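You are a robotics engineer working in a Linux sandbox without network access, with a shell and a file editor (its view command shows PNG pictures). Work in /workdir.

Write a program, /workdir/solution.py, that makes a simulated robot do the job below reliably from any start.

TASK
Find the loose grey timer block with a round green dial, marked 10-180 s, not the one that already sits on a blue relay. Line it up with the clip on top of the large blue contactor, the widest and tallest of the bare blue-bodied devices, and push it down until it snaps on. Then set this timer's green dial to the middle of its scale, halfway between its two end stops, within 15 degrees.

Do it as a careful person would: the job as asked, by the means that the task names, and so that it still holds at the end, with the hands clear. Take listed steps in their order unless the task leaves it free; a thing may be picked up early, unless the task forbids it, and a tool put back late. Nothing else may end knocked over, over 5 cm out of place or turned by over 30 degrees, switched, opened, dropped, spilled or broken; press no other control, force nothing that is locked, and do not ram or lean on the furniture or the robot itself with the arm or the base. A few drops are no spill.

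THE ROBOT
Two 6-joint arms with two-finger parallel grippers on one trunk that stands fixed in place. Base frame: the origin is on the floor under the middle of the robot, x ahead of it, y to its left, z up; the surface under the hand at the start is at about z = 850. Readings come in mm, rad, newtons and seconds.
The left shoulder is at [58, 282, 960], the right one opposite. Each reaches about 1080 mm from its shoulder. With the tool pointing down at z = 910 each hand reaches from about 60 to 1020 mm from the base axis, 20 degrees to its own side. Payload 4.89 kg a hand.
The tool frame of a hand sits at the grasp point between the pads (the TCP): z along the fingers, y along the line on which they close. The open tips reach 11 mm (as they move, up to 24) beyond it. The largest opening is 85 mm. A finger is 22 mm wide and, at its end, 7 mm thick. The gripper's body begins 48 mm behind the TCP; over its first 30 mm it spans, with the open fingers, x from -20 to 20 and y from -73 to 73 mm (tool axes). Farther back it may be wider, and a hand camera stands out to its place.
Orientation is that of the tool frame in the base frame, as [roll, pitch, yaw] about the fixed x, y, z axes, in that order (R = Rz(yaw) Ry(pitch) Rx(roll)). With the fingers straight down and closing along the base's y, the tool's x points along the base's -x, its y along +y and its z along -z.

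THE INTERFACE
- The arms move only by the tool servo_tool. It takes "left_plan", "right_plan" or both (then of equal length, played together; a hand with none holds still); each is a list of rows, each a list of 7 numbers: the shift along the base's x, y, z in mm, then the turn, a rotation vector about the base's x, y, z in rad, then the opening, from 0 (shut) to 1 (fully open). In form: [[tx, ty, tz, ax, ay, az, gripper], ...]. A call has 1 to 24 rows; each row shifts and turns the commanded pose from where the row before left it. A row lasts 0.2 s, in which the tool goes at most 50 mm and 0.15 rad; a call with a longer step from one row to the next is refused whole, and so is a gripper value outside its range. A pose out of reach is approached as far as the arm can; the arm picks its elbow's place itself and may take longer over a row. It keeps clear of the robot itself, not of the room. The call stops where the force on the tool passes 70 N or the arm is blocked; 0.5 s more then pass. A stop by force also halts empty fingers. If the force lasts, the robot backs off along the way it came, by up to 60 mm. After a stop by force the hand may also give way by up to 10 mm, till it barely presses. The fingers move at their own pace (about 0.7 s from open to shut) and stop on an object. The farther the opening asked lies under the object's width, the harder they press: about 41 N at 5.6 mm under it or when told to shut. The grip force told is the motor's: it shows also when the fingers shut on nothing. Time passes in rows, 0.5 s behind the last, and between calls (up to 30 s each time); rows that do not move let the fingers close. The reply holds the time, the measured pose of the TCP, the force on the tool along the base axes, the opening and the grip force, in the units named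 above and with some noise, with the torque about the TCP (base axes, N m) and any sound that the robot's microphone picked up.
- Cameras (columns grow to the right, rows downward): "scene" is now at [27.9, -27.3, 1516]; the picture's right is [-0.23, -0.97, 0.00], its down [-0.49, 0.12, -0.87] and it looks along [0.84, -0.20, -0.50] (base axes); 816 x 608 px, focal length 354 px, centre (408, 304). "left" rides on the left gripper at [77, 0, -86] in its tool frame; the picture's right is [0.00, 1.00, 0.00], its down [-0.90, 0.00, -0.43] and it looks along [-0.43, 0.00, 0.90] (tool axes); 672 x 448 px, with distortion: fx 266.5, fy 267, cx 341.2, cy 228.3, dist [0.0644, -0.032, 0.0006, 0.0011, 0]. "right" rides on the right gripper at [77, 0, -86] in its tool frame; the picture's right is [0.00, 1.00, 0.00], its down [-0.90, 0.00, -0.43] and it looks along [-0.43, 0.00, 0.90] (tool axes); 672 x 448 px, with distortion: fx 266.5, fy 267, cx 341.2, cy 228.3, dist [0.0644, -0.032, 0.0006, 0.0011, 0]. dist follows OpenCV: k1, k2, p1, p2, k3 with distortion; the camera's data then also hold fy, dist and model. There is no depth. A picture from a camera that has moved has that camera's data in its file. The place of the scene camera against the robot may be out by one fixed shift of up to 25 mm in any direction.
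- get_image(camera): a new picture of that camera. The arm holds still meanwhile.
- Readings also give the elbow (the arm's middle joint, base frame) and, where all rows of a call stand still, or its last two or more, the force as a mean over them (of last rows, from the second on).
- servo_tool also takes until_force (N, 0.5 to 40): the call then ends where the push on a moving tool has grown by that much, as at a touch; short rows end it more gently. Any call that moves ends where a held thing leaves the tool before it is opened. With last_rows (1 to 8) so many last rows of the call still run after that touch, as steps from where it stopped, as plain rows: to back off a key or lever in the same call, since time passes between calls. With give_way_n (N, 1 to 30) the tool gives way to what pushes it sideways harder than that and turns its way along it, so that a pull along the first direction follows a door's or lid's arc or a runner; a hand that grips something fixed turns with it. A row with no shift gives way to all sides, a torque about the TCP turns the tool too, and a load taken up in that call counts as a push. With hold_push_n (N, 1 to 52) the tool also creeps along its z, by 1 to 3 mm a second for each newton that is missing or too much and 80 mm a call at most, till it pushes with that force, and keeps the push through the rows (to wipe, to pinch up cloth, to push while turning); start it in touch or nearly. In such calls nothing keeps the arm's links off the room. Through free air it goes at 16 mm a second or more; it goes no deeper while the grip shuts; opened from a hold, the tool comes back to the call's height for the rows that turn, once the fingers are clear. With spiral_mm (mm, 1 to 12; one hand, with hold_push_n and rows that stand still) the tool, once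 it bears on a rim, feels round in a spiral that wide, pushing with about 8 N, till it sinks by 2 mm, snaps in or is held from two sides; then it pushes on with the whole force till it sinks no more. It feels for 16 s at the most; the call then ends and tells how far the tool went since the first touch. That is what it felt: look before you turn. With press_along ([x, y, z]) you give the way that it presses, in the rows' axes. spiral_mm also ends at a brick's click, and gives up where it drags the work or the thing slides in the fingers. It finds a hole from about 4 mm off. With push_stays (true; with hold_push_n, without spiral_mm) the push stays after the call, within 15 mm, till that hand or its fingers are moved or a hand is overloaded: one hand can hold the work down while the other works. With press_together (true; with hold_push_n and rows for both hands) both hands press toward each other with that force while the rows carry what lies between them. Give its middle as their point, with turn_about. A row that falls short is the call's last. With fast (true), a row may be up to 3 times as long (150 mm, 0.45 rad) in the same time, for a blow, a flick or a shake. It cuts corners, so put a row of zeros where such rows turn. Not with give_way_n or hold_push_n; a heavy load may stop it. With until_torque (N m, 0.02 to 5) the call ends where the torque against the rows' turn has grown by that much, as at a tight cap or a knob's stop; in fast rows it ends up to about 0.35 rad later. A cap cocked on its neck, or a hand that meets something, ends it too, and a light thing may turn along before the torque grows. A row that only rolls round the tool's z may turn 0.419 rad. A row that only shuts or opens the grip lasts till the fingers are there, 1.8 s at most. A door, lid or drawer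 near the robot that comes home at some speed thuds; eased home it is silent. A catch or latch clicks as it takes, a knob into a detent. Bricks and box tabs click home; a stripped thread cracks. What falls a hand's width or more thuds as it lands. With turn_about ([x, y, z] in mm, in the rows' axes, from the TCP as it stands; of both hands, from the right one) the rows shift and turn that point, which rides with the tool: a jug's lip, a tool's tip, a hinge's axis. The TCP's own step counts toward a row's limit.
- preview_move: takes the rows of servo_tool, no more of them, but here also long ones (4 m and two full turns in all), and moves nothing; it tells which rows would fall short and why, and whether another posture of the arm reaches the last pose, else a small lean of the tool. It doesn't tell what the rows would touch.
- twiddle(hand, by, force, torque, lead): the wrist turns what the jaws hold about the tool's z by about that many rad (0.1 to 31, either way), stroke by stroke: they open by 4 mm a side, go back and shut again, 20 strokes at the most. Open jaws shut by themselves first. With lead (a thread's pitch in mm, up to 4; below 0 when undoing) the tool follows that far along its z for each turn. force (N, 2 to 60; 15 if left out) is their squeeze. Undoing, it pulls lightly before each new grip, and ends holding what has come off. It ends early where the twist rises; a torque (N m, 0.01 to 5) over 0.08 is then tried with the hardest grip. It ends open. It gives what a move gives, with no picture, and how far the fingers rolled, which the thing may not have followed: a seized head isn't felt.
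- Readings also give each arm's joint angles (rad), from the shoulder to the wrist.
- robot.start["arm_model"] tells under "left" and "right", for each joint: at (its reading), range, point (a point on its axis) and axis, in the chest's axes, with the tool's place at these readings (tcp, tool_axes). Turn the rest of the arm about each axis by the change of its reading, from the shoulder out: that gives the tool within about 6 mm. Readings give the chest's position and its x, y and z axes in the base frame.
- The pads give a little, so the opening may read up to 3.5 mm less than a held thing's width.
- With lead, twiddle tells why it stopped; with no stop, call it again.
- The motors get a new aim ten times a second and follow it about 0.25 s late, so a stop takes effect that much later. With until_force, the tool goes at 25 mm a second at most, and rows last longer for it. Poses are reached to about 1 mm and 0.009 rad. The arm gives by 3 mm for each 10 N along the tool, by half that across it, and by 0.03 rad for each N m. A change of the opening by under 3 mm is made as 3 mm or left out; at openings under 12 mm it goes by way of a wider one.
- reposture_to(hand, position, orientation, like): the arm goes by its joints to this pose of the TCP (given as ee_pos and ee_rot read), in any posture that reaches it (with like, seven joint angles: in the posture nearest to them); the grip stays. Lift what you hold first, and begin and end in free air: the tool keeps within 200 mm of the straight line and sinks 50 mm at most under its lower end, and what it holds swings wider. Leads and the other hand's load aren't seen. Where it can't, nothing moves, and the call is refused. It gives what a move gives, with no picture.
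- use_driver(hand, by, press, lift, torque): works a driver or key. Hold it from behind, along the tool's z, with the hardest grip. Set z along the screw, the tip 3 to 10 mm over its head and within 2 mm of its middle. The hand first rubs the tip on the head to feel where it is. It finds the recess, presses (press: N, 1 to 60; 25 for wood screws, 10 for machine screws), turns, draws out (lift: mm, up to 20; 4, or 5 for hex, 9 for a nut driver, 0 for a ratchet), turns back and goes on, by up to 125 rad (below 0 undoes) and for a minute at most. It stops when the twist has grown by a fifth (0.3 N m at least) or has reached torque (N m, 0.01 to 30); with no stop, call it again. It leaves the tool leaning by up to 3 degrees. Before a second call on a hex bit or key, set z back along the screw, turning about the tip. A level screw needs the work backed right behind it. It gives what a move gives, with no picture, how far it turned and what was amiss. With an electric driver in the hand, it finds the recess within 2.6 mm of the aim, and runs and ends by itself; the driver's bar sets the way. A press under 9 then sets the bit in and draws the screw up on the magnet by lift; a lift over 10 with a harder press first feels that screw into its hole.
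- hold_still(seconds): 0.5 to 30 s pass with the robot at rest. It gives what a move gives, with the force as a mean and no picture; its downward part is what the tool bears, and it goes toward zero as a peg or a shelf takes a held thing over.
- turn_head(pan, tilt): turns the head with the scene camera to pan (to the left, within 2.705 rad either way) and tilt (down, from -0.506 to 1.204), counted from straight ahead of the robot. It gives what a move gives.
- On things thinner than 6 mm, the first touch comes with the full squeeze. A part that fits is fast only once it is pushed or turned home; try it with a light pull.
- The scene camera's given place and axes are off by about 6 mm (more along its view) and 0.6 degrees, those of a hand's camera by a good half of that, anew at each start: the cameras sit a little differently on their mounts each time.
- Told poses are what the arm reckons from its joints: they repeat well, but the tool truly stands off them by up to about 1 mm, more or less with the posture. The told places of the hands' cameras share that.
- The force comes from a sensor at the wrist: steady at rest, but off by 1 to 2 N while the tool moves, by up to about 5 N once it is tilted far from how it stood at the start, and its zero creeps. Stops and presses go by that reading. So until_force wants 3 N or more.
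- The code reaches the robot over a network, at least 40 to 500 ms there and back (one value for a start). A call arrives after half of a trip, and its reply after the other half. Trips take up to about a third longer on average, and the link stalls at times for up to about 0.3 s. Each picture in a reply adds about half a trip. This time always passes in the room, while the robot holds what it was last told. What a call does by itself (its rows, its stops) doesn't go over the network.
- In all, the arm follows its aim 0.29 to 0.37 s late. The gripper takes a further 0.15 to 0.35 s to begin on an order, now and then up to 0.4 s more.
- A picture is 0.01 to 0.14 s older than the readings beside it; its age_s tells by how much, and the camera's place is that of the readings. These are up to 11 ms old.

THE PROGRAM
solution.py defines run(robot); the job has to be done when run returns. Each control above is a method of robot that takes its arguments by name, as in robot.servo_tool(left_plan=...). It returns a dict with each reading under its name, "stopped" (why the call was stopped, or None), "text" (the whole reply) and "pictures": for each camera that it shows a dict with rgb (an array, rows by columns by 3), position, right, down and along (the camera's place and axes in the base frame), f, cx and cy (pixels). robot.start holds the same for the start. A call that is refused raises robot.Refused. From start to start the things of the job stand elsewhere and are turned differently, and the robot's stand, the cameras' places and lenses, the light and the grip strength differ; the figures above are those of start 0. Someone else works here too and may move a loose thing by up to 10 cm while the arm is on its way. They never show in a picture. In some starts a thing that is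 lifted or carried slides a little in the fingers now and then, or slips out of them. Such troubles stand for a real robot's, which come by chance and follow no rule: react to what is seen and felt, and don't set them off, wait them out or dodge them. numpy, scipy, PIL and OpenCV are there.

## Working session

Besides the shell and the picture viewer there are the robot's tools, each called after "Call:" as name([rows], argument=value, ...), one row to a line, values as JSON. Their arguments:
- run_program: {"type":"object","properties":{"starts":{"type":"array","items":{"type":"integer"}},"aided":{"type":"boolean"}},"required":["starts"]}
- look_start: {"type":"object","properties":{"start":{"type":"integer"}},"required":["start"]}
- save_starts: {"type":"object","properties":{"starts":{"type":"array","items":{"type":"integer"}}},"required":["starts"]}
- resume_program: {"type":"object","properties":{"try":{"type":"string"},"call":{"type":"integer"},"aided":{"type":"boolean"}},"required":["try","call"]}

Start 0 reads:
t: 0.0
left_ee_pos: [632.6, 275.2, 1078.3]
left_ee_rot: [-3.14, 0.0, 3.14]
left_ft_force: [0.0, 0.0, 0.0]
left_ft_torque: [0.0, 0.0, 0.0]
left_width: 85.0
left_finger_force: 0.0
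left_joint angles: [0.017, 0.206, 0.0, 1.508, 1.714, 1.569, 0.016]
left_elbow: [147.1, 410.8, 1376.2]
right_ee_pos: [627.8, -400.3, 1110.8]
right_ee_rot: [-3.14, 0.0, -3.142]
right_ft_force: [0.0, 0.0, 0.0]
right_ft_torque: [0.0, 0.0, 0.0]
right_width: 85.0
right_finger_force: 0.0
right_joint angles: [-0.202, 0.143, 0.0, 1.497, 1.642, 1.573, -0.202]
right_elbow: [120.8, -425.0, 1380.9]
chest position: [-0.1, 0.0, 960.0]
chest axes: [[1.0, -0.0002, 0.0], [0.0002, 1.0, 0.0], [0.0, 0.0, 1.0]]
head pan, tilt: [-0.236, 0.525]
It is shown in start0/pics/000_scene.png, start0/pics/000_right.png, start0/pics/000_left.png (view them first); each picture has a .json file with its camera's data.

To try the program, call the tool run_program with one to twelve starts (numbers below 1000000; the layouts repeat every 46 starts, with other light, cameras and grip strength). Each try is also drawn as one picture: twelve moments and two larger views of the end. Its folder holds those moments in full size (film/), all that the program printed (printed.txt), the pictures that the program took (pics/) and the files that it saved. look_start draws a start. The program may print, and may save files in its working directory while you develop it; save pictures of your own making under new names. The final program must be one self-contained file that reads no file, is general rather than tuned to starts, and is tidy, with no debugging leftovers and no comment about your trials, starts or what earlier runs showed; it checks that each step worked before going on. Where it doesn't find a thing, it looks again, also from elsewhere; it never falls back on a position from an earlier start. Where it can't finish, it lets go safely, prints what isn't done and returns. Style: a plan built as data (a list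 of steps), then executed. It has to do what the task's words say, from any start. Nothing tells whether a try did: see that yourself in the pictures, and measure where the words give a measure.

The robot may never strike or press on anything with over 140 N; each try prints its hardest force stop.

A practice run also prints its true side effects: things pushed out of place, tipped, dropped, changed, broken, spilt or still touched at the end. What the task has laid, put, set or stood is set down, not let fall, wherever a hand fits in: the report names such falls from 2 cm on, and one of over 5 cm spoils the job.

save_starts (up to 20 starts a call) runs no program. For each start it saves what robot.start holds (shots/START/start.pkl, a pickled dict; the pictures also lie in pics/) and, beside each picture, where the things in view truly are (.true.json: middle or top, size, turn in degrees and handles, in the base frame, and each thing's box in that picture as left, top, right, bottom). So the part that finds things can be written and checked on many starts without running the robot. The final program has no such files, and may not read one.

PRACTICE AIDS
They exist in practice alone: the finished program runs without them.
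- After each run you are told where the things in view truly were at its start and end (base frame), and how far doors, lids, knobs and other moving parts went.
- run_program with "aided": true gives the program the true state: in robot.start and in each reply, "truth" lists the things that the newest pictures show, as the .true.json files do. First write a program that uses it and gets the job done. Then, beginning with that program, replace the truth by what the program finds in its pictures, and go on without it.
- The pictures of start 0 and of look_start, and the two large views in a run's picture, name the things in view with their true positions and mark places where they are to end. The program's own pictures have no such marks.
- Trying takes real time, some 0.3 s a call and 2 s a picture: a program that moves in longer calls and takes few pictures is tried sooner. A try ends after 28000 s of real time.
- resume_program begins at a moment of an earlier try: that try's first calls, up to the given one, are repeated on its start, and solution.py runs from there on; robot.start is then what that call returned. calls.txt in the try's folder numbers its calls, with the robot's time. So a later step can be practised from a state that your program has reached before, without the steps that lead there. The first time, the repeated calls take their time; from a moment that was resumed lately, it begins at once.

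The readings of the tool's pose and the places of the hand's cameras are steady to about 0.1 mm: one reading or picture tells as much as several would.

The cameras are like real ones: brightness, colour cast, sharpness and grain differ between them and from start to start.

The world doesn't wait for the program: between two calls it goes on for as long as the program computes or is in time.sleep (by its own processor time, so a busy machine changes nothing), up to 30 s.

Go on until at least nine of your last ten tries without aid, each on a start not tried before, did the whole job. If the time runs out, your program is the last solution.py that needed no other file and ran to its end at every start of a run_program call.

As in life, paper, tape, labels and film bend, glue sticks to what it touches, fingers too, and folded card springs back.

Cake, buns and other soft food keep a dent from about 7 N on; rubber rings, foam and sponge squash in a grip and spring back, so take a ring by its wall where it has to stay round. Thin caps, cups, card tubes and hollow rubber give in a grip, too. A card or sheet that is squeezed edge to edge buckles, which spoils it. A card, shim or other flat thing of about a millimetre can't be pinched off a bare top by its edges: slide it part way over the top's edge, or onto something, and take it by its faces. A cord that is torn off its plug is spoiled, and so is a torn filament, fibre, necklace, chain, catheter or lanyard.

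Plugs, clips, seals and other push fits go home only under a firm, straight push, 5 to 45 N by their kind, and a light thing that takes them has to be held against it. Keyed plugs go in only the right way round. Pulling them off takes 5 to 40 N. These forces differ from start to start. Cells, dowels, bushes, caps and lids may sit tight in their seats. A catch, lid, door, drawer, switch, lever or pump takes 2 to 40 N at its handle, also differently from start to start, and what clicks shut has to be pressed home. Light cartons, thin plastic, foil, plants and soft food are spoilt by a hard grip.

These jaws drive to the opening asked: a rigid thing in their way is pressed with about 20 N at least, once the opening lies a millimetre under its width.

```bash
cd /workdir; ls -laR . | head -50; cat start0/pics/*.json; nproc; free -g; python3 -c "import cv2, scipy, numpy; print(cv2.__version__, scipy.__version__, numpy.__version__)"
```

```text
.:
total 16
drwxr-xr-x  4 agent agent 4096 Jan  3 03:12 .
drwxr-xr-x 22 root  root  4096 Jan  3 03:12 ..
drwxr-xr-x  2 agent agent 4096 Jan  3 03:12 pics
drwxr-xr-x  3 agent agent 4096 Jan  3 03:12 start0

./pics:
total 8
drwxr-xr-x 2 agent agent 4096 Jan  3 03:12 .
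drwxr-xr-x 4 agent agent 4096 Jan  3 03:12 ..

./start0:
total 12
drwxr-xr-x 3 agent agent 4096 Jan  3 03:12 .
drwxr-xr-x 4 agent agent 4096 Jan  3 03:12 ..
drwxr-xr-x 2 agent agent 4096 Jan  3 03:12 pics

./start0/pics:
total 1616
drwxr-xr-x 2 agent agent   4096 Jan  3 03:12 .
drwxr-xr-x 3 agent agent   4096 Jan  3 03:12 ..
-rw-r--r-- 1 agent agent    272 Jan  1  1970 000_left.json
-rw-r--r-- 1 agent agent 445766 Jan  1  1970 000_left.png
-rw-r--r-- 1 agent agent    273 Jan  1  1970 000_right.json
-rw-r--r-- 1 agent agent 401890 Jan  1  1970 000_right.png
-rw-r--r-- 1 agent agent    195 Jan  1  1970 000_scene.json
-rw-r--r-- 1 agent agent 778454 Jan  1  1970 000_scene.png
{"position": [556.1, 275.6, 1163.0], "right": [0.0021, 1.0, -0.0016], "down": [0.9023, -0.0012, 0.4312], "along": [0.4312, -0.0024, -0.9023], "f": 266.5, "cx": 341.2, "cy": 228.3, "fy": 267.0, "dist": [0.0644, -0.032, 0.0006, 0.0011, 0], "model": "radial", "age_s": 0.087}{"position": [551.5, -400.3, 1196.5], "right": [0.0014, 1.0, -0.0023], "down": [0.9021, -0.0002, 0.4316], "along": [0.4316, -0.0027, -0.9021], "f": 266.5, "cx": 341.2, "cy": 228.3, "fy": 267.0, "dist": [0.0644, -0.032, 0.0006, 0.0011, 0], "model": "radial", "age_s": 0.082}{"position": [27.9, -27.3, 1516.0], "right": [-0.2333, -0.9724, 0.0], "down": [-0.4877, 0.117, -0.8651], "along": [0.8413, -0.2019, -0.5015], "f": 353.7, "cx": 408.0, "cy": 304.0, "age_s": 0.066}2
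               total        used        free      shared  buff/cache   available
Mem:               3           0           3           0           0           3
Swap:              0           0           0
4.12.0 1.16.1 2.3.5
```

View /workdir/start0/pics/000_scene.png

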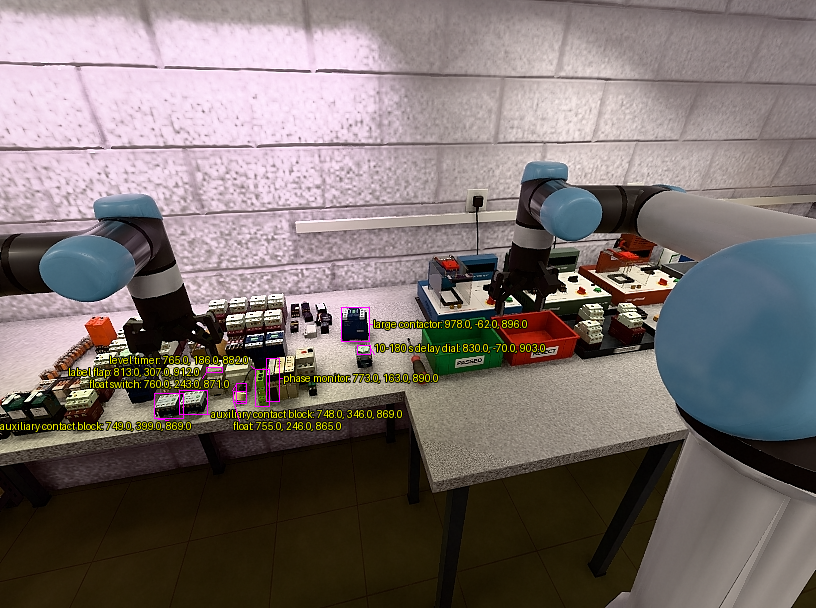

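View /workdir/start0/pics/000_right.png

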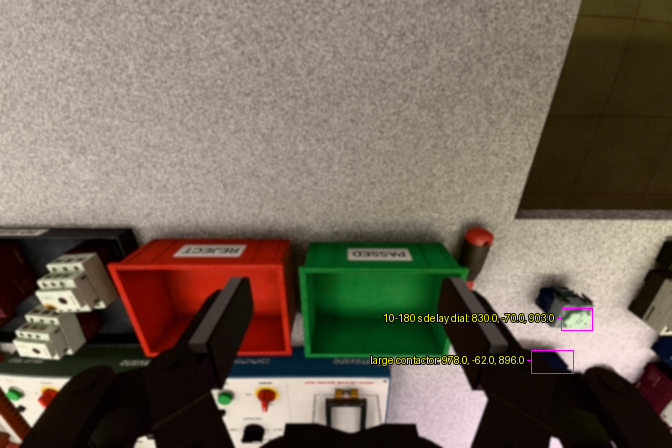

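View /workdir/start0/pics/000_left.png

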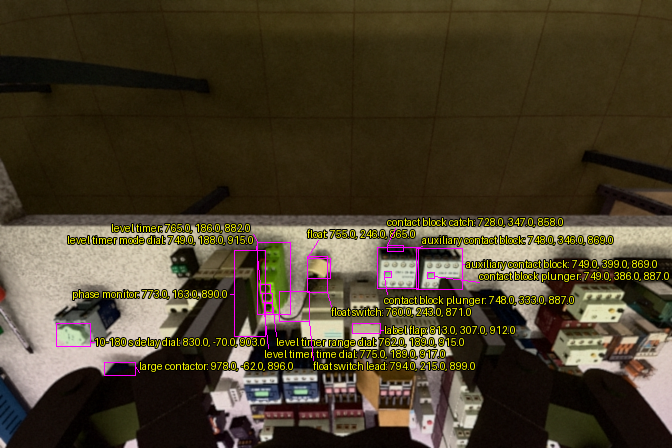

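Call:
save_starts(starts=[0,1,2,3,4,5,6,7,8,9,10,11,12,13,14,15,16,17,18,19])

```text
shots/0: start.pkl, pics/000_scene.true.json, pics/000_right.true.json, pics/000_left.true.json
shots/1: start.pkl, pics/000_scene.true.json, pics/000_right.true.json, pics/000_left.true.json
shots/2: start.pkl, pics/000_scene.true.json, pics/000_right.true.json, pics/000_left.true.json
shots/3: start.pkl, pics/000_scene.true.json, pics/000_right.true.json, pics/000_left.true.json
shots/4: start.pkl, pics/000_scene.true.json, pics/000_right.true.json, pics/000_left.true.json
shots/5: start.pkl, pics/000_scene.true.json, pics/000_right.true.json, pics/000_left.true.json
shots/6: start.pkl, pics/000_scene.true.json, pics/000_right.true.json, pics/000_left.true.json
shots/7: start.pkl, pics/000_scene.true.json, pics/000_right.true.json, pics/000_left.true.json
shots/8: start.pkl, pics/000_scene.true.json, pics/000_right.true.json, pics/000_left.true.json
shots/9: start.pkl, pics/000_scene.true.json, pics/000_right.true.json, pics/000_left.true.json
shots/10: start.pkl, pics/000_scene.true.json, pics/000_right.true.json, pics/000_left.true.json
shots/11: start.pkl, pics/000_scene.true.json, pics/000_right.true.json, pics/000_left.true.json
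shots/12: start.pkl, pics/000_scene.true.json, pics/000_right.true.json, pics/000_left.true.json
shots/13: start.pkl, pics/000_scene.true.json, pics/000_right.true.json, pics/000_left.true.json
shots/14: start.pkl, pics/000_scene.true.json, pics/000_right.true.json, pics/000_left.true.json
shots/15: start.pkl, pics/000_scene.true.json, pics/000_right.true.json, pics/000_left.true.json
shots/16: start.pkl, pics/000_scene.true.json, pics/000_right.true.json, pics/000_left.true.json
shots/17: start.pkl, pics/000_scene.true.json, pics/000_right.true.json, pics/000_left.true.json
shots/18: start.pkl, pics/000_scene.true.json, pics/000_right.true.json, pics/000_left.true.json
shots/19: start.pkl, pics/000_scene.true.json, pics/000_right.true.json, pics/000_left.true.json
```

Call:
look_start(start=1)

```text
t: 0.0
left_ee_pos: [529.5, 183.1, 1094.2]
left_ee_rot: [3.141, 0.0, -3.142]
left_ft_force: [0.0, 0.0, 0.0]
left_ft_torque: [0.0, 0.0, 0.0]
left_width: 85.2
left_finger_force: 0.0
left_joint angles: [0.209, 0.047, 0.0, 1.648, 1.695, 1.571, 0.209]
left_elbow: [78.1, 409.0, 1384.8]
right_ee_pos: [527.0, -193.0, 1101.2]
right_ee_rot: [-3.14, 0.0, 3.141]
right_ft_force: [0.0, 0.0, 0.0]
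right_ft_torque: [0.0, 0.0, 0.0]
right_width: 85.2
right_finger_force: 0.0
right_joint angles: [0.192, 0.028, 0.0, 1.648, 1.676, 1.573, 0.194]
right_elbow: [71.0, -411.2, 1385.0]
chest position: [-0.0, 0.0, 959.9]
chest axes: [[1.0, 0.0, 0.0], [0.0, 1.0, 0.0], [0.0, 0.0, 1.0]]
head pan, tilt: [0.003, 0.74]
pictures: runs/002_start1/pics/000_scene.png, runs/002_start1/pics/000_right.png, runs/002_start1/pics/000_left.png
```

```bash
cd /workdir; ls shots/0 shots/0/pics; cat shots/0/pics/000_scene.true.json; echo; python3 -c "
import pickle
d=pickle.load(open('shots/0/start.pkl','rb'))
for k,v in d.items():
    if k=='pictures':
        for c,p in v.items(): print(c,{a:(b if a!='rgb' else b.shape) for a,b in p.items()})
    else: print(k,v)
"
```

```text
shots/0:
pics
start.pkl

shots/0/pics:
000_left.json
000_left.png
000_left.true.json
000_right.json
000_right.png
000_right.true.json
000_scene.json
000_scene.png
000_scene.true.json
{"time_s": 0.0, "things": [{"name": "large contactor", "centre": [978.0, -62.0, 896.0], "size": [56.0, 83.0, 92.0], "yaw": -8.0, "tilt": 0, "foot_top_z": [850.0, 942.0], "box": [341, 307, 369, 341]}, {"name": "10-180 s delay dial", "centre": [830.0, -70.0, 903.0], "handles": [[830.0, -70.0, 905.0]], "moves": "turns", "axis": [0.0, 0.0, -1.0], "pivot": [830.0, -70.0, 905.0], "now": -90.0, "shut_open": [-135.0, 135.0], "box": [357, 345, 370, 354]}, {"name": "level timer mode dial", "centre": [749.0, 188.0, 915.0], "handles": [[749.0, 188.0, 916.0]], "moves": "turns", "axis": [0.0, 0.0, -1.0], "pivot": [749.0, 188.0, 916.0], "now": -0.0, "shut_open": [-135.0, 135.0]}, {"name": "level timer range dial", "centre": [762.0, 189.0, 915.0], "handles": [[762.0, 189.0, 916.0]], "moves": "turns", "axis": [0.0, 0.0, -1.0], "pivot": [762.0, 189.0, 916.0],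 "now": -0.0, "shut_open": [-135.0, 135.0]}, {"name": "contact block plunger", "centre": [748.0, 333.0, 887.0], "handles": [[748.0, 333.0, 890.0]], "moves": "slides", "axis": [0.0, 0.0, -1.0], "now": -0.0, "shut_open": [0.0, 3.0]}, {"name": "level timer time dial", "centre": [775.0, 189.0, 917.0], "handles": [[775.0, 189.0, 916.0]], "moves": "turns", "axis": [0.0, 0.0, -1.0], "pivot": [775.0, 189.0, 916.0], "now": -0.0, "shut_open": [-135.0, 135.0]}, {"name": "float switch", "centre": [760.0, 243.0, 871.0], "size": [16.0, 14.0, 48.0], "yaw": -112.0, "tilt": 44, "foot_top_z": [848.0, 894.0], "box": [236, 383, 246, 403]}, {"name": "auxiliary contact block", "centre": [748.0, 346.0, 869.0], "size": [44.0, 49.0, 38.0], "yaw": -91.0, "tilt": 0, "foot_top_z": [850.0, 888.0], "box": [179, 390, 207, 414]}, {"name": "label flap", "centre": [813.0, 307.0, 912.0], "handles": [[805.0, 307.0, 912.0]], "moves": "turns", "axis": [-0.01, 1.0, 0.0], "pivot": [820.0, 307.0, 912.0], "now": -0.0, "shut_open": [0.0, 100.0], "box": [206, 367, 222, 372]}, {"name": "float", "centre": [755.0, 246.0, 865.0], "moves": "slides", "axis": [0.6, -0.35, 0.72], "now": 5.0, "shut_open": [0.0, 8.0], "box": [233, 391, 246, 401]}, {"name": "float switch lead", "centre": [794.0, 215.0, 899.0], "corners": [[804.0, 200.0, 903.0], [774.0, 234.0, 888.0], [774.0, 234.0, 888.0], [798.0, 195.0, 889.0]], "top_z": 905.0}, {"name": "contact block plunger", "centre": [749.0, 386.0, 887.0], "handles": [[749.0, 386.0, 890.0]], "moves": "slides", "axis": [0.0, 0.0, -1.0], "now": -0.0, "shut_open": [0.0, 3.0]}, {"name": "contact block catch", "centre": [728.0, 347.0, 858.0], "handles": [[725.0, 347.0, 859.0]], "moves": "turns", "axis": [0.02, 1.0, 0.0], "pivot": [731.0, 347.0, 859.0], "now": -0.0, "shut_open": [0.0, 16.0]},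 {"name": "level timer", "centre": [765.0, 186.0, 882.0], "size": [28.0, 90.0, 64.0], "yaw": -88.0, "tilt": 0, "foot_top_z": [850.0, 914.0], "box": [255, 369, 269, 406]}, {"name": "phase monitor", "centre": [773.0, 163.0, 890.0], "size": [18.0, 78.0, 79.0], "yaw": -90.0, "tilt": 0, "foot_top_z": [850.0, 929.0], "box": [266, 358, 279, 401]}, {"name": "auxiliary contact block", "centre": [749.0, 399.0, 869.0], "size": [44.0, 49.0, 38.0], "yaw": -90.0, "tilt": 0, "foot_top_z": [850.0, 888.0], "box": [154, 393, 183, 418]}]}
stopped None
text t: 0.0
left_ee_pos: [632.6, 275.2, 1078.3]
left_ee_rot: [-3.14, 0.0, 3.14]
left_ft_force: [0.0, 0.0, 0.0]
left_ft_torque: [0.0, 0.0, 0.0]
left_width: 85.0
left_finger_force: 0.0
left_joint angles: [0.017, 0.206, 0.0, 1.508, 1.714, 1.569, 0.016]
left_elbow: [147.1, 410.8, 1376.2]
right_ee_pos: [627.8, -400.3, 1110.8]
right_ee_rot: [-3.14, 0.0, -3.142]
right_ft_force: [0.0, 0.0, 0.0]
right_ft_torque: [0.0, 0.0, 0.0]
right_width: 85.0
right_finger_force: 0.0
right_joint angles: [-0.202, 0.143, 0.0, 1.497, 1.642, 1.573, -0.202]
right_elbow: [120.8, -425.0, 1380.9]
chest position: [-0.1, 0.0, 960.0]
chest axes: [[1.0, -0.0002, 0.0], [0.0002, 1.0, 0.0], [0.0, 0.0, 1.0]]
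head pan, tilt: [-0.236, 0.525]
t 0.0
left_ee_pos [632.6, 275.2, 1078.3]
left_ee_rot [-3.14, 0.0, 3.14]
left_ft_force [0.0, 0.0, 0.0]
left_ft_torque [0.0, 0.0, 0.0]
left_width 85.0
left_finger_force 0.0
left_joint angles [0.017, 0.206, 0.0, 1.508, 1.714, 1.569, 0.016]
left_elbow [147.1, 410.8, 1376.2]
right_ee_pos [627.8, -400.3, 1110.8]
right_ee_rot [-3.14, 0.0, -3.142]
right_ft_force [0.0, 0.0, 0.0]
right_ft_torque [0.0, 0.0, 0.0]
right_width 85.0
right_finger_force 0.0
right_joint angles [-0.202, 0.143, 0.0, 1.497, 1.642, 1.573, -0.202]
right_elbow [120.8, -425.0, 1380.9]
chest position [-0.1, 0.0, 960.0]
chest axes [[1.0, -0.0002, 0.0], [0.0002, 1.0, 0.0], [0.0, 0.0, 1.0]]
head pan, tilt [-0.236, 0.525]
scene {'position': array([  27.9,  -27.3, 1516. ]), 'right': array([-0.2333, -0.9724,  0.    ]), 'down': array([-0.4877,  0.117 , -0.8651]), 'along': array([ 0.8413, -0.2019, -0.5015]), 'f': 353.7, 'cx': 408.0, 'cy': 304.0, 'age_s': 0.066, 'rgb': (608, 816, 3)}
right {'position': array([ 551.5, -400.3, 1196.5]), 'right': array([ 0.0014,  1.    , -0.0023]), 'down': array([ 9.021e-01, -2.000e-04,  4.316e-01]), 'along': array([ 0.4316, -0.0027, -0.9021]), 'f': 266.5, 'cx': 341.2, 'cy': 228.3, 'fy': 267.0, 'dist': array([ 0.0644, -0.032 ,  0.0006,  0.0011,  0.    ]), 'model': 'radial', 'age_s': 0.082, 'rgb': (448, 672, 3)}
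left {'position': array([ 556.1,  275.6, 1163. ]), 'right': array([ 0.0021,  1.    , -0.0016]), 'down': array([ 0.9023, -0.0012,  0.4312]), 'along': array([ 0.4312, -0.0024, -0.9023]), 'f': 266.5, 'cx': 341.2, 'cy': 228.3, 'fy': 267.0, 'dist': array([ 0.0644, -0.032 ,  0.0006,  0.0011,  0.    ]), 'model': 'radial', 'age_s': 0.087, 'rgb': (448, 672, 3)}
arm_model {'left': {'at': [0.0178, 0.20612, 0.0, 1.50709, 1.71356, 1.56975, 0.01658], 'range': [[-2.96706, 2.96706], [-1.65806, 1.95477], [0.0, 0.0], [0.03491, 2.86234], [-1.15192, 4.76475], [-2.96706, 2.96706], [-3.05433, 3.05433]], 'point': [[60.0, 420.0, 0.0], [57.5, 282.0, 0.0], [57.5, 282.0, 0.0], [146.9, 411.4, 416.0], [534.8, 404.5, 360.3], [532.6, 277.5, 360.3], [632.6, 275.6, 260.3]], 'axis': [[0.0, 0.0, -1.0], [0.0179, 0.9998, 0.0], [0.0, 0.0, 0.0], [0.0179, 0.9998, 0.0], [-0.0179, -0.9998, 0.0], [0.9998, -0.0179, 0.0002], [-0.0002, 0.001, 1.0]], 'slides': [False, False, False, False, False, False, False], 'tcp': [632.6, 275.5, 118.3], 'tool_axes': [[-1.0, 0.0013, -0.0002], [0.0013, 1.0, -0.001], [0.0002, -0.001, -1.0]]}, 'right': {'at': [-0.20246, 0.14382, 0.0, 1.49784, 1.64288, 1.57237, -0.20193], 'range': [[-2.96706, 2.96706], [-1.65806, 1.95477], [0.0, 0.0], [0.03491, 2.86234], [-1.15192, 4.76475], [-2.96706, 2.96706], [-3.05433, 3.05433]], 'point': [[60.0, -420.0, 0.0], [87.8, -284.8, 0.0], [87.8, -284.8, 0.0], [121.1, -425.4, 420.6], [504.1, -504.1, 392.8], [529.7, -379.7, 392.8], [627.7, -399.9, 293.0]], 'axis': [[0.0, 0.0, 1.0], [0.2012, 0.9796, 0.0], [0.0, 0.0, 0.0], [0.2012, 0.9796, 0.0], [-0.2012, -0.9796, 0.0], [-0.9796, 0.2012, -0.0012], [0.0008, -0.0017, -1.0]], 'slides': [False, False, False, False, False, False, False], 'tcp': [627.8, -400.2, 150.9], 'tool_axes': [[-1.0, 0.0006, -0.0008], [0.0006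, 1.0, -0.0017], [0.0008, -0.0017, -1.0]]}}
```

View /workdir/runs/002_start1/pics/000_scene.png

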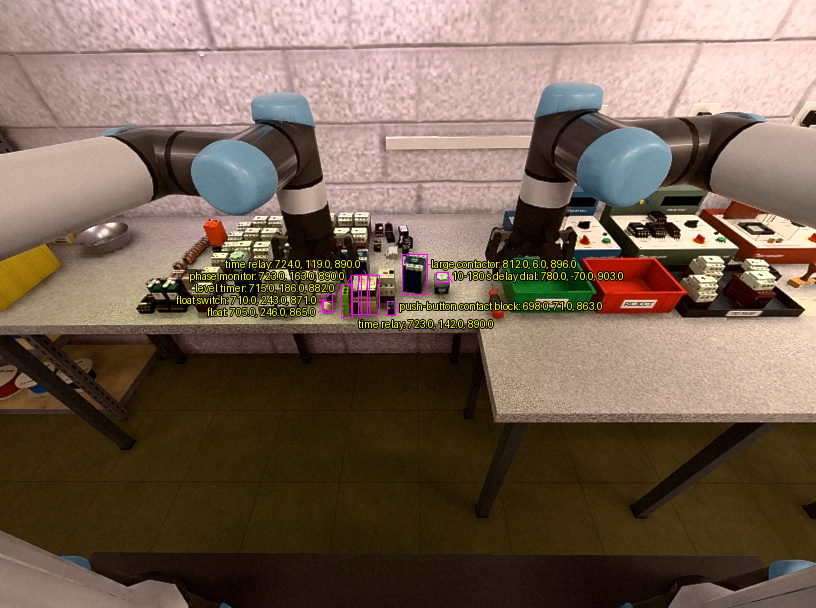

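Call:
save_starts(starts=[20,21,22,23,24,25,26,27,28,29,30,31,32,33,34,35,36,37,38,39])

```text
shots/20: start.pkl, pics/000_scene.true.json, pics/000_right.true.json, pics/000_left.true.json
shots/21: start.pkl, pics/000_scene.true.json, pics/000_right.true.json, pics/000_left.true.json
shots/22: start.pkl, pics/000_scene.true.json, pics/000_right.true.json, pics/000_left.true.json
shots/23: start.pkl, pics/000_scene.true.json, pics/000_right.true.json, pics/000_left.true.json
shots/24: start.pkl, pics/000_scene.true.json, pics/000_right.true.json, pics/000_left.true.json
shots/25: start.pkl, pics/000_scene.true.json, pics/000_right.true.json, pics/000_left.true.json
shots/26: start.pkl, pics/000_scene.true.json, pics/000_right.true.json, pics/000_left.true.json
shots/27: start.pkl, pics/000_scene.true.json, pics/000_right.true.json, pics/000_left.true.json
shots/28: start.pkl, pics/000_scene.true.json, pics/000_right.true.json, pics/000_left.true.json
shots/29: start.pkl, pics/000_scene.true.json, pics/000_right.true.json, pics/000_left.true.json
shots/30: start.pkl, pics/000_scene.true.json, pics/000_right.true.json, pics/000_left.true.json
shots/31: start.pkl, pics/000_scene.true.json, pics/000_right.true.json, pics/000_left.true.json
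shots/32: start.pkl, pics/000_scene.true.json, pics/000_right.true.json, pics/000_left.true.json
shots/33: start.pkl, pics/000_scene.true.json, pics/000_right.true.json, pics/000_left.true.json
shots/34: start.pkl, pics/000_scene.true.json, pics/000_right.true.json, pics/000_left.true.json
shots/35: start.pkl, pics/000_scene.true.json, pics/000_right.true.json, pics/000_left.true.json
shots/36: start.pkl, pics/000_scene.true.json, pics/000_right.true.json, pics/000_left.true.json
shots/37: start.pkl, pics/000_scene.true.json, pics/000_right.true.json, pics/000_left.true.json
shots/38: start.pkl, pics/000_scene.true.json, pics/000_right.true.json, pics/000_left.true.json
shots/39: start.pkl, pics/000_scene.true.json, pics/000_right.true.json, pics/000_left.true.json
```

Call:
save_starts(starts=[40,41,42,43,44,45])

```text
shots/40: start.pkl, pics/000_scene.true.json, pics/000_right.true.json, pics/000_left.true.json
shots/41: start.pkl, pics/000_scene.true.json, pics/000_right.true.json, pics/000_left.true.json
shots/42: start.pkl, pics/000_scene.true.json, pics/000_right.true.json, pics/000_left.true.json
shots/43: start.pkl, pics/000_scene.true.json, pics/000_right.true.json, pics/000_left.true.json
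shots/44: start.pkl, pics/000_scene.true.json, pics/000_right.true.json, pics/000_left.true.json
shots/45: start.pkl, pics/000_scene.true.json, pics/000_right.true.json, pics/000_left.true.json
```

```bash
cd /workdir; cat > tab.py <<'E'
import json,pickle,glob
names=set()
for s in range(46):
    d=pickle.load(open(f'shots/{s}/start.pkl','rb'))
    T={}
    for c in ('scene','left','right'):
        for t in json.load(open(f'shots/{s}/pics/000_{c}.true.json'))['things']:
            T.setdefault(t['name'],t); names.add(t['name'])
    c=T.get('large contactor'); k=T.get('10-180 s delay dial')
    ex=[(n,t['centre'],t.get('yaw'),t.get('size')) for n,t in T.items() if ('delay' in n or 'timer' in n) and 'level' not in n and n!='10-180 s delay dial']
    print(s, c and (c['centre'],c['yaw']), k and (k['centre'],k['now']), 'L',d['left_ee_pos'],'R',d['right_ee_pos'], d['head pan, tilt'], d['chest position'], d['pictures']['scene']['position'],ex)
print(names)
E
python3 tab.py
```

```text
0 ([978.0, -62.0, 896.0], -8.0) ([830.0, -70.0, 903.0], -90.0) L [632.6, 275.2, 1078.3] R [627.8, -400.3, 1110.8] [-0.236, 0.525] [-0.1, 0.0, 960.0] [  27.9  -27.3 1516. ] []
1 ([812.0, 6.0, 896.0], 77.0) ([780.0, -70.0, 903.0], -90.0) L [529.5, 183.1, 1094.2] R [527.0, -193.0, 1101.2] [0.003, 0.74] [-0.0, 0.0, 959.9] [2.000e+01 3.000e-01 1.492e+03] []
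2 ([1017.0, -77.0, 896.0], 85.0) ([880.0, -120.0, 903.0], -90.0) L [549.8, 109.8, 1105.5] R [562.4, -332.3, 1112.0] [0.138, 0.661] [0.0, 0.1, 960.1] [  23.7   15.3 1500.5] []
3 ([881.0, 56.0, 896.0], -17.0) ([780.0, -70.0, 903.0], -90.0) L [525.3, 196.1, 1105.4] R [497.3, -259.8, 1120.5] [-0.12, 0.71] [0.1, -0.1, 960.2] [  21.1  -13.  1495.2] []
4 ([921.0, -42.0, 896.0], -141.0) ([830.0, -70.0, 903.0], -90.0) L [602.0, 270.1, 1146.5] R [634.5, -356.0, 1077.0] [0.195, 0.445] [-0.1, 0.1, 960.0] [  31.5   23.4 1525.5] []
5 ([913.0, -47.0, 896.0], 103.0) ([880.0, -120.0, 903.0], -90.0) L [518.1, 214.2, 1174.8] R [574.7, -354.0, 1099.7] [-0.288, 0.724] [-0.0, -0.1, 959.9] [  16.6  -30.4 1493.6] []
6 ([886.0, 84.0, 896.0], 6.0) ([780.0, -20.0, 903.0], -90.0) L [606.7, 314.3, 1135.5] R [533.9, -169.4, 1166.4] [0.042, 0.642] [-0.0, 0.0, 960.0] [  25.6    4.8 1502.5] []
7 ([971.0, 26.0, 896.0], 95.0) ([880.0, -70.0, 903.0], -90.0) L [613.6, 296.1, 1137.5] R [512.8, -226.2, 1078.0] [-0.154, 0.62] [0.1, 0.1, 960.0] [  25.6  -17.3 1505.2] []
8 ([855.0, 59.0, 896.0], 98.0) ([830.0, -20.0, 903.0], -90.0) L [636.4, 327.6, 1123.8] R [563.0, -248.6, 1079.9] [0.185, 0.572] [-0.0, -0.0, 960.0] [  27.2   21.2 1510.7] []
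9 ([1039.0, -44.0, 896.0], -149.0) ([830.0, -20.0, 903.0], -90.0) L [521.4, 205.2, 1171.2] R [516.5, -218.4, 1178.1] [0.15, 0.812] [0.0, 0.2, 960.0] [  14.2   15.2 1484.4] []
10 ([1041.0, -77.0, 896.0], 151.0) ([780.0, -70.0, 903.0], -90.0) L [543.0, 137.6, 1142.3] R [522.1, -314.7, 1180.4] [-0.363, 0.574] [0.1, -0.0, 960.1] [  21.6  -40.8 1510.5] []
11 ([874.0, -64.0, 896.0], 47.0) ([780.0, -70.0, 903.0], -90.0) L [543.6, 139.2, 1098.0] R [504.0, -247.1, 1128.9] [-0.353, 0.731] [0.1, -0.0, 959.9] [  14.1  -36.8 1492.9] []
12 ([879.0, 29.0, 896.0], -11.0) ([780.0, -20.0, 903.0], -90.0) L [651.6, 336.9, 1085.6] R [531.2, -178.8, 1165.6] [-0.07, 0.733] [-0.0, 0.1, 960.1] [  20.3   -7.4 1492.8] []
13 ([1023.0, -82.0, 896.0], 89.0) ([830.0, -70.0, 903.0], -90.0) L [534.4, 169.4, 1163.8] R [512.4, -227.9, 1153.8] [0.262, 0.611] [-0.0, -0.2, 959.8] [  23.4   29.4 1506.1] []
14 ([935.0, -32.0, 896.0], 89.0) ([830.0, -120.0, 903.0], -90.0) L [603.6, 144.4, 1079.2] R [505.7, -242.7, 1148.6] [0.131, 0.6] [-0.0, -0.0, 960.2] [  26.9   14.9 1507.2] []
15 ([1016.0, 16.0, 896.0], -92.0) ([880.0, -20.0, 903.0], -90.0) L [511.0, 230.3, 1144.2] R [654.9, -344.7, 1080.7] [0.11, 0.815] [-0.1, 0.1, 959.9] [  14.5   11.1 1484.2] []
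16 ([966.0, -117.0, 896.0], 3.0) ([880.0, -70.0, 903.0], -90.0) L [518.7, 213.2, 1124.5] R [568.4, -269.4, 1170.2] [-0.449, 0.548] [-0.0, 0.1, 959.9] [  18.7  -50.4 1513.3] []
17 ([1038.0, -56.0, 896.0], 162.0) ([830.0, -70.0, 903.0], -90.0) L [542.5, 142.0, 1082.6] R [575.0, -268.7, 1099.2] [-0.361, 0.576] [0.1, 0.0, 960.0] [  21.5  -40.7 1510.1] []
18 ([870.0, -63.0, 896.0], -32.0) ([780.0, -70.0, 903.0], -90.0) L [623.2, 228.4, 1089.1] R [603.0, -277.9, 1076.0] [-0.367, 0.855] [-0.1, 0.1, 960.0] [   5.5  -35.2 1480.2] []
19 ([1037.0, -72.0, 896.0], -97.0) ([880.0, -20.0, 903.0], -90.0) L [516.5, 217.4, 1144.7] R [583.0, -240.2, 1082.7] [-0.073, 0.531] [-0.2, 0.1, 960.2] [  30.5   -8.7 1515.3] [('timer release catch', [859.0, -20.0, 869.0], None, None)]
20 ([966.0, -132.0, 896.0], 93.0) ([880.0, -120.0, 903.0], -90.0) L [548.9, 113.4, 1101.6] R [666.0, -412.2, 1076.0] [0.159, 0.827] [-0.1, -0.1, 960.2] [  12.9   15.8 1482.9] []
21 ([922.0, -75.0, 896.0], 118.0) ([830.0, -20.0, 903.0], -90.0) L [509.2, 235.7, 1149.4] R [548.3, -315.3, 1138.7] [0.164, 0.424] [0.1, 0.2, 960.0] [  32.8   19.7 1528. ] []
22 ([963.0, -7.0, 896.0], -31.0) ([830.0, -20.0, 903.0], -90.0) L [537.0, 162.1, 1112.3] R [531.1, -179.6, 1140.3] [0.113, 0.698] [0.0, 0.0, 960.0] [  21.9   12.2 1496.5] []
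23 ([918.0, 95.0, 896.0], 81.0) ([830.0, -20.0, 903.0], -90.0) L [519.7, 212.0, 1104.6] R [536.0, -163.6, 1167.8] [0.243, 0.693] [-0.0, -0.1, 960.0] [  19.7   26.1 1497. ] []
24 ([976.0, -10.0, 896.0], -148.0) ([880.0, -70.0, 903.0], -90.0) L [506.7, 239.8, 1128.8] R [625.3, -373.5, 1125.2] [-0.143, 0.529] [0.0, 0.0, 960.0] [  29.8  -16.7 1515.6] []
25 ([1019.0, -159.0, 896.0], 0.0) ([880.0, -120.0, 903.0], -90.0) L [584.5, 165.2, 1137.1] R [562.6, -394.4, 1097.1] [0.042, 0.716] [-0.0, -0.0, 960.0] [  21.6    4.5 1494.6] []
26 ([993.0, -104.0, 896.0], -91.0) ([830.0, -120.0, 903.0], -90.0) L [550.1, 108.6, 1118.6] R [607.1, -338.8, 1142.6] [-0.023, 0.419] [0.2, -0.1, 960.1] [  34.6   -2.7 1528.8] []
27 ([945.0, -78.0, 896.0], -44.0) ([830.0, -120.0, 903.0], -90.0) L [571.3, 218.7, 1111.1] R [497.4, -258.0, 1176.9] [-0.035, 0.658] [-0.2, 0.0, 960.0] [  24.8   -3.9 1500.8] []
28 ([883.0, 84.0, 896.0], 11.0) ([780.0, -70.0, 903.0], -90.0) L [500.1, 252.2, 1109.4] R [529.1, -187.0, 1166.0] [0.33, 0.55] [0.0, 0.0, 959.8] [  23.9   37.6 1513.1] []
29 ([861.0, 56.0, 896.0], -9.0) ([780.0, -70.0, 903.0], -90.0) L [534.1, 170.1, 1181.8] R [533.4, -171.7, 1170.8] [0.265, 0.513] [-0.0, -0.1, 960.1] [  27.5   30.8 1517.4] []
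30 ([954.0, -136.0, 896.0], 25.0) ([780.0, -70.0, 903.0], -90.0) L [586.5, 210.6, 1111.3] R [508.0, -236.5, 1136.6] [-0.023, 0.627] [0.1, 0.1, 959.9] [  26.5   -2.6 1504.4] []
31 ([973.0, 46.0, 896.0], -32.0) ([880.0, -70.0, 903.0], -90.0) L [579.0, 209.8, 1158.0] R [560.1, -285.5, 1165.3] [0.192, 0.798] [0.0, 0.0, 959.9] [  14.4   19.5 1485.9] []
32 ([1014.0, -106.0, 896.0], -47.0) ([830.0, -70.0, 903.0], -90.0) L [541.0, 144.9, 1110.6] R [621.2, -322.3, 1097.2] [-0.044, 0.637] [-0.1, -0.2, 960.1] [  26.    -4.8 1503.3] []
33 ([929.0, -65.0, 896.0], 14.0) ([830.0, -120.0, 903.0], -90.0) L [547.8, 118.7, 1085.6] R [588.6, -332.2, 1125.2] [-0.356, 0.81] [0.1, -0.1, 959.8] [   9.2  -35.3 1484.9] []
34 ([927.0, 62.0, 896.0], -95.0) ([830.0, -70.0, 903.0], -90.0) L [531.8, 177.4, 1157.5] R [578.3, -269.4, 1155.4] [0.244, 0.646] [0.1, 0.0, 960.0] [  22.3   26.9 1502.2] []
35 ([1075.0, -164.0, 896.0], 124.0) ([880.0, -120.0, 903.0], -90.0) L [541.6, 143.8, 1139.2] R [526.8, -332.3, 1165.2] [-0.201, 0.424] [0.1, -0.0, 960.0] [  32.  -24. 1528.] []
36 ([922.0, -33.0, 896.0], 61.0) ([780.0, -20.0, 903.0], -90.0) L [519.2, 210.2, 1157.1] R [620.4, -308.2, 1116.1] [-0.293, 0.478] [0.0, -0.0, 960.0] [  27.7  -34.5 1521.6] []
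37 ([924.0, -57.0, 896.0], 120.0) ([830.0, -20.0, 903.0], -90.0) L [535.2, 166.7, 1158.5] R [512.9, -225.8, 1139.3] [-0.332, 0.764] [-0.3, -0.2, 960.0] [  12.8  -34.1 1489.4] []
38 ([914.0, 17.0, 896.0], 85.0) ([780.0, -20.0, 903.0], -90.0) L [500.2, 253.6, 1101.5] R [533.5, -173.4, 1179.9] [0.122, 0.415] [-0.1, -0.1, 959.9] [  33.8   14.7 1529.1] []
39 ([968.0, -108.0, 896.0], 158.0) ([830.0, -120.0, 903.0], -90.0) L [542.7, 140.9, 1094.2] R [532.1, -326.8, 1093.6] [0.251, 0.543] [0.0, -0.1, 960.1] [  26.7   29.  1513.9] []
40 ([1034.0, -44.0, 896.0], -53.0) ([780.0, -20.0, 903.0], -90.0) L [605.3, 239.0, 1084.6] R [525.8, -194.6, 1168.7] [0.283, 0.496] [-0.2, -0.1, 960.1] [  27.6   33.  1519.5] []
41 ([911.0, -72.0, 896.0], -173.0) ([780.0, -70.0, 903.0], -90.0) L [528.4, 186.6, 1147.5] R [507.1, -238.4, 1170.5] [-0.367, 0.483] [0.1, 0.1, 960.0] [  24.7  -42.5 1521. ] []
42 ([981.0, -80.0, 896.0], -124.0) ([780.0, -70.0, 903.0], -90.0) L [530.2, 182.1, 1128.3] R [546.7, -357.1, 1153.3] [-0.37, 0.813] [-0.2, 0.2, 960.1] [   8.3  -36.5 1484.4] []
43 ([1032.0, -32.0, 896.0], -101.0) ([830.0, -20.0, 903.0], -90.0) L [515.9, 221.1, 1141.8] R [520.9, -208.1, 1171.9] [-0.358, 0.679] [-0.0, 0.2, 960.0] [  16.8  -38.4 1498.5] []
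44 ([967.0, -70.0, 896.0], -160.0) ([880.0, -70.0, 903.0], -90.0) L [648.4, 220.9, 1080.9] R [499.2, -255.2, 1177.4] [0.152, 0.689] [-0.0, 0.0, 960.0] [  21.9   16.5 1497.4] []
45 ([736.0, -9.0, 896.0], -37.0) ([830.0, -70.0, 903.0], -90.0) L [577.4, 165.9, 1140.8] R [525.2, -196.0, 1085.4] [-0.051, 0.698] [0.1, -0.0, 960.0] [  22.5   -5.5 1496.5] []
{'10-180 s delay dial', 'auxiliary contact block', 'contact block catch', 'current dial', 'terminal screwdriver', 'starter start button', 'contactor test plunger', 'timer release catch', 'level timer', 'large contactor', 'motor starter', 'red box', 'time relay', 'phase monitor', 'contact block plunger', 'label flap', 'front carton flap', 'time relay time dial', 'float switch lead', 'float switch', 'level timer range dial', 'green box', 'float', 'level timer time dial', 'starter stop button', 'level timer mode dial', 'push-button contact block', 'bell transformer'}
```

```bash
cd /workdir; grep -l "timer release catch" shots/*/pics/*.true.json; python3 - <<'E'
import json,pickle,cv2,numpy as np
for c in ('scene','left','right'):
  for t in json.load(open(f'shots/19/pics/000_{c}.true.json'))['things']:
    if 'timer rel' in t['name'] or 'contactor' in t['name'] or 'delay' in t['name']: print(c,t)
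import glob
seen=set()
for f in glob.glob('shots/*/pics/*.true.json'):
  for t in json.load(open(f))['things']:
    if t['name'] not in seen:
        seen.add(t['name']); print(f,t)
ims=[]
for s in (0,1,2,3,19,45):
    d=pickle.load(open(f'shots/{s}/start.pkl','rb'))
    T={t['name']:t for t in json.load(open(f'shots/{s}/pics/000_scene.true.json'))['things']}
    b=T['large contactor']['box']
    cx=(b[0]+b[2])//2; cy=(b[1]+b[3])//2
    im=d['pictures']['scene']['rgb'][cy-50:cy+70,cx-100:cx+70,::-1]
    ims.append(cv2.resize(im,None,fx=4,fy=4,interpolation=cv2.INTER_CUBIC))
cv2.imwrite('pics/m.png',np.vstack([np.hstack(ims[i:i+2]) for i in (0,2,4)]))
E
```

```text
shots/19/pics/000_left.true.json
shots/19/pics/000_right.true.json
shots/19/pics/000_scene.true.json
scene {'name': 'large contactor', 'centre': [1037.0, -72.0, 896.0], 'size': [56.0, 83.0, 92.0], 'yaw': -97.0, 'tilt': 0, 'foot_top_z': [850.0, 942.0], 'box': [394, 294, 414, 331]}
scene {'name': '10-180 s delay dial', 'centre': [880.0, -20.0, 903.0], 'handles': [[880.0, -20.0, 905.0]], 'moves': 'turns', 'axis': [0.0, 0.0, -1.0], 'pivot': [880.0, -20.0, 905.0], 'now': -90.0, 'shut_open': [-135.0, 135.0], 'box': [382, 336, 395, 345]}
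scene {'name': 'timer release catch', 'centre': [859.0, -20.0, 869.0], 'handles': [[853.0, -20.0, 873.0]], 'moves': 'turns', 'axis': [0.0, 1.0, 0.0], 'pivot': [862.0, -20.0, 874.0], 'now': -0.0, 'shut_open': [0.0, 16.0], 'box': [386, 353, 393, 360]}
left {'name': 'large contactor', 'centre': [1037.0, -72.0, 896.0], 'size': [56.0, 83.0, 92.0], 'yaw': -97.0, 'tilt': 0, 'foot_top_z': [850.0, 942.0], 'box': [192, 387, 224, 446]}
left {'name': '10-180 s delay dial', 'centre': [880.0, -20.0, 903.0], 'handles': [[880.0, -20.0, 905.0]], 'moves': 'turns', 'axis': [0.0, 0.0, -1.0], 'pivot': [880.0, -20.0, 905.0], 'now': -90.0, 'shut_open': [-135.0, 135.0], 'box': [211, 370, 219, 381]}
left {'name': 'timer release catch', 'centre': [859.0, -20.0, 869.0], 'handles': [[853.0, -20.0, 873.0]], 'moves': 'turns', 'axis': [0.0, 1.0, 0.0], 'pivot': [862.0, -20.0, 874.0], 'now': -0.0, 'shut_open': [0.0, 16.0]}
right {'name': 'large contactor', 'centre': [1037.0, -72.0, 896.0], 'size': [56.0, 83.0, 92.0], 'yaw': -97.0, 'tilt': 0, 'foot_top_z': [850.0, 942.0], 'box': [419, 392, 456, 419]}
right {'name': '10-180 s delay dial', 'centre': [880.0, -20.0, 903.0], 'handles': [[880.0, -20.0, 905.0]], 'moves': 'turns', 'axis': [0.0, 0.0, -1.0], 'pivot': [880.0, -20.0, 905.0], 'now': -90.0, 'shut_open': [-135.0, 135.0]}
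right {'name': 'timer release catch', 'centre': [859.0, -20.0, 869.0], 'handles': [[853.0, -20.0, 873.0]], 'moves': 'turns', 'axis': [0.0, 1.0, 0.0], 'pivot': [862.0, -20.0, 874.0], 'now': -0.0, 'shut_open': [0.0, 16.0]}
shots/3/pics/000_scene.true.json {'name': 'large contactor', 'centre': [881.0, 56.0, 896.0], 'size': [56.0, 83.0, 92.0], 'yaw': -17.0, 'tilt': 0, 'foot_top_z': [850.0, 942.0], 'box': [333, 254, 366, 291]}
shots/3/pics/000_scene.true.json {'name': '10-180 s delay dial', 'centre': [780.0, -70.0, 903.0], 'handles': [[780.0, -70.0, 905.0]], 'moves': 'turns', 'axis': [0.0, 0.0, -1.0], 'pivot': [780.0, -70.0, 905.0], 'now': -90.0, 'shut_open': [-135.0, 135.0], 'box': [388, 283, 400, 292]}
shots/3/pics/000_scene.true.json {'name': 'level timer mode dial', 'centre': [699.0, 188.0, 915.0], 'handles': [[699.0, 188.0, 916.0]], 'moves': 'turns', 'axis': [0.0, 0.0, -1.0], 'pivot': [699.0, 188.0, 916.0], 'now': -0.0, 'shut_open': [-135.0, 135.0]}
shots/3/pics/000_scene.true.json {'name': 'level timer range dial', 'centre': [712.0, 189.0, 915.0], 'handles': [[712.0, 189.0, 916.0]], 'moves': 'turns', 'axis': [0.0, 0.0, -1.0], 'pivot': [712.0, 189.0, 916.0], 'now': -0.0, 'shut_open': [-135.0, 135.0]}
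shots/3/pics/000_scene.true.json {'name': 'level timer time dial', 'centre': [725.0, 189.0, 917.0], 'handles': [[725.0, 189.0, 916.0]], 'moves': 'turns', 'axis': [0.0, 0.0, -1.0], 'pivot': [725.0, 189.0, 916.0], 'now': -0.0, 'shut_open': [-135.0, 135.0]}
shots/3/pics/000_scene.true.json {'name': 'phase monitor', 'centre': [723.0, 163.0, 890.0], 'size': [18.0, 78.0, 79.0], 'yaw': -90.0, 'tilt': 0, 'foot_top_z': [850.0, 929.0], 'box': [302, 291, 314, 331]}
shots/3/pics/000_scene.true.json {'name': 'level timer', 'centre': [715.0, 186.0, 882.0], 'size': [28.0, 90.0, 64.0], 'yaw': -88.0, 'tilt': 0, 'foot_top_z': [850.0, 914.0], 'box': [292, 301, 305, 336]}
shots/3/pics/000_scene.true.json {'name': 'time relay', 'centre': [723.0, 142.0, 890.0], 'size': [22.0, 78.0, 80.0], 'yaw': -90.0, 'tilt': 0, 'foot_top_z': [850.0, 930.0], 'box': [309, 291, 323, 331]}
shots/3/pics/000_scene.true.json {'name': 'float switch', 'centre': [710.0, 243.0, 871.0], 'size': [16.0, 14.0, 48.0], 'yaw': -112.0, 'tilt': 44, 'foot_top_z': [848.0, 894.0], 'box': [275, 313, 284, 331]}
shots/3/pics/000_scene.true.json {'name': 'float switch lead', 'centre': [744.0, 215.0, 899.0], 'corners': [[754.0, 200.0, 903.0], [724.0, 234.0, 888.0], [724.0, 234.0, 888.0], [748.0, 195.0, 889.0]], 'top_z': 905.0}
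shots/3/pics/000_scene.true.json {'name': 'float', 'centre': [705.0, 246.0, 865.0], 'moves': 'slides', 'axis': [0.6, -0.35, 0.72], 'now': 5.0, 'shut_open': [0.0, 8.0], 'box': [273, 320, 284, 329]}
shots/3/pics/000_scene.true.json {'name': 'current dial', 'centre': [769.0, 100.0, 926.0], 'handles': [[769.0, 100.0, 926.0]], 'moves': 'turns', 'axis': [0.0, 0.0, -1.0], 'pivot': [769.0, 100.0, 926.0], 'now': 0.0, 'shut_open': [-135.0, 135.0]}
shots/3/pics/000_scene.true.json {'name': 'push-button contact block', 'centre': [698.0, 71.0, 863.0], 'size': [20.0, 34.0, 27.0], 'yaw': -87.0, 'tilt': 0, 'foot_top_z': [850.0, 877.0], 'box': [341, 315, 350, 330]}
shots/3/pics/000_scene.true.json {'name': 'starter stop button', 'centre': [769.0, 86.0, 922.0], 'handles': [[769.0, 86.0, 928.0]], 'moves': 'slides', 'axis': [0.0, 0.0, -1.0], 'now': 4.0, 'shut_open': [0.0, 4.0]}
shots/3/pics/000_scene.true.json {'name': 'label flap', 'centre': [763.0, 307.0, 912.0], 'handles': [[755.0, 307.0, 912.0]], 'moves': 'turns', 'axis': [-0.01, 1.0, 0.0], 'pivot': [770.0, 307.0, 912.0], 'now': -0.0, 'shut_open': [0.0, 100.0], 'box': [247, 297, 262, 301]}
shots/39/pics/000_scene.true.json {'name': 'auxiliary contact block', 'centre': [748.0, 296.0, 869.0], 'size': [44.0, 49.0, 38.0], 'yaw': -91.0, 'tilt': 0, 'foot_top_z': [850.0, 888.0], 'box': [372, 339, 391, 357]}
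shots/23/pics/000_scene.true.json {'name': 'starter start button', 'centre': [820.0, 120.0, 926.0], 'handles': [[820.0, 120.0, 933.0]], 'moves': 'slides', 'axis': [0.0, 0.0, -1.0], 'now': 0.0, 'shut_open': [0.0, 4.0]}
shots/8/pics/000_scene.true.json {'name': 'contact block plunger', 'centre': [748.0, 383.0, 887.0], 'handles': [[748.0, 383.0, 890.0]], 'moves': 'slides', 'axis': [0.0, 0.0, -1.0], 'now': -0.0, 'shut_open': [0.0, 3.0]}
shots/8/pics/000_scene.true.json {'name': 'contact block catch', 'centre': [728.0, 397.0, 858.0], 'handles': [[725.0, 397.0, 859.0]], 'moves': 'turns', 'axis': [0.02, 1.0, 0.0], 'pivot': [731.0, 397.0, 859.0], 'now': -0.0, 'shut_open': [0.0, 16.0]}
shots/5/pics/000_scene.true.json {'name': 'green box', 'centre': [860.0, -400.0, 888.0], 'size': [206.0, 154.0, 75.0], 'yaw': -90.0, 'tilt': 0, 'foot_top_z': [850.0, 925.0], 'box': [410, 232, 483, 280]}
shots/5/pics/000_scene.true.json {'name': 'terminal screwdriver', 'centre': [865.0, -265.0, 865.0], 'size': [214.0, 34.0, 31.0], 'yaw': -2.0, 'tilt': 0, 'foot_top_z': [850.0, 881.0], 'handles': [[805.0, -263.0, 865.0]], 'box': [399, 251, 419, 286]}
shots/9/pics/000_scene.true.json {'name': 'motor starter', 'centre': [819.0, 134.0, 887.0], 'size': [45.0, 78.0, 75.0], 'yaw': -89.0, 'tilt': 0, 'foot_top_z': [850.0, 925.0], 'box': [403, 222, 423, 257]}
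shots/19/pics/000_scene.true.json {'name': 'timer release catch', 'centre': [859.0, -20.0, 869.0], 'handles': [[853.0, -20.0, 873.0]], 'moves': 'turns', 'axis': [0.0, 1.0, 0.0], 'pivot': [862.0, -20.0, 874.0], 'now': -0.0, 'shut_open': [0.0, 16.0], 'box': [386, 353, 393, 360]}
shots/24/pics/000_scene.true.json {'name': 'red box', 'centre': [855.0, -575.0, 888.0], 'size': [206.0, 154.0, 75.0], 'yaw': -90.0, 'tilt': 0, 'foot_top_z': [850.0, 925.0], 'box': [502, 301, 581, 348]}
shots/18/pics/000_scene.true.json {'name': 'time relay time dial', 'centre': [728.0, 124.0, 931.0], 'handles': [[728.0, 124.0, 931.0]], 'moves': 'turns', 'axis': [0.0, 0.0, -1.0], 'pivot': [728.0, 124.0, 931.0], 'now': 0.0, 'shut_open': [-135.0, 135.0]}
shots/15/pics/000_scene.true.json {'name': 'contactor test plunger', 'centre': [820.0, -684.0, 935.0], 'handles': [[820.0, -684.0, 938.0]], 'moves': 'slides', 'axis': [0.0, 0.0, -1.0], 'now': -0.0, 'shut_open': [0.0, 4.0]}
shots/12/pics/000_scene.true.json {'name': 'bell transformer', 'centre': [773.0, 302.0, 881.0], 'size': [53.0, 82.0, 62.0], 'yaw': -90.0, 'tilt': 0, 'foot_top_z': [850.0, 912.0], 'box': [245, 271, 279, 308]}
shots/12/pics/000_scene.true.json {'name': 'front carton flap', 'centre': [828.0, 398.0, 931.0], 'handles': [[823.0, 400.0, 937.0]], 'moves': 'turns', 'axis': [0.02, -1.0, 0.0], 'pivot': [833.0, 400.0, 924.0], 'now': 128.0, 'shut_open': [0.0, 128.0], 'box': [213, 257, 232, 261]}
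```

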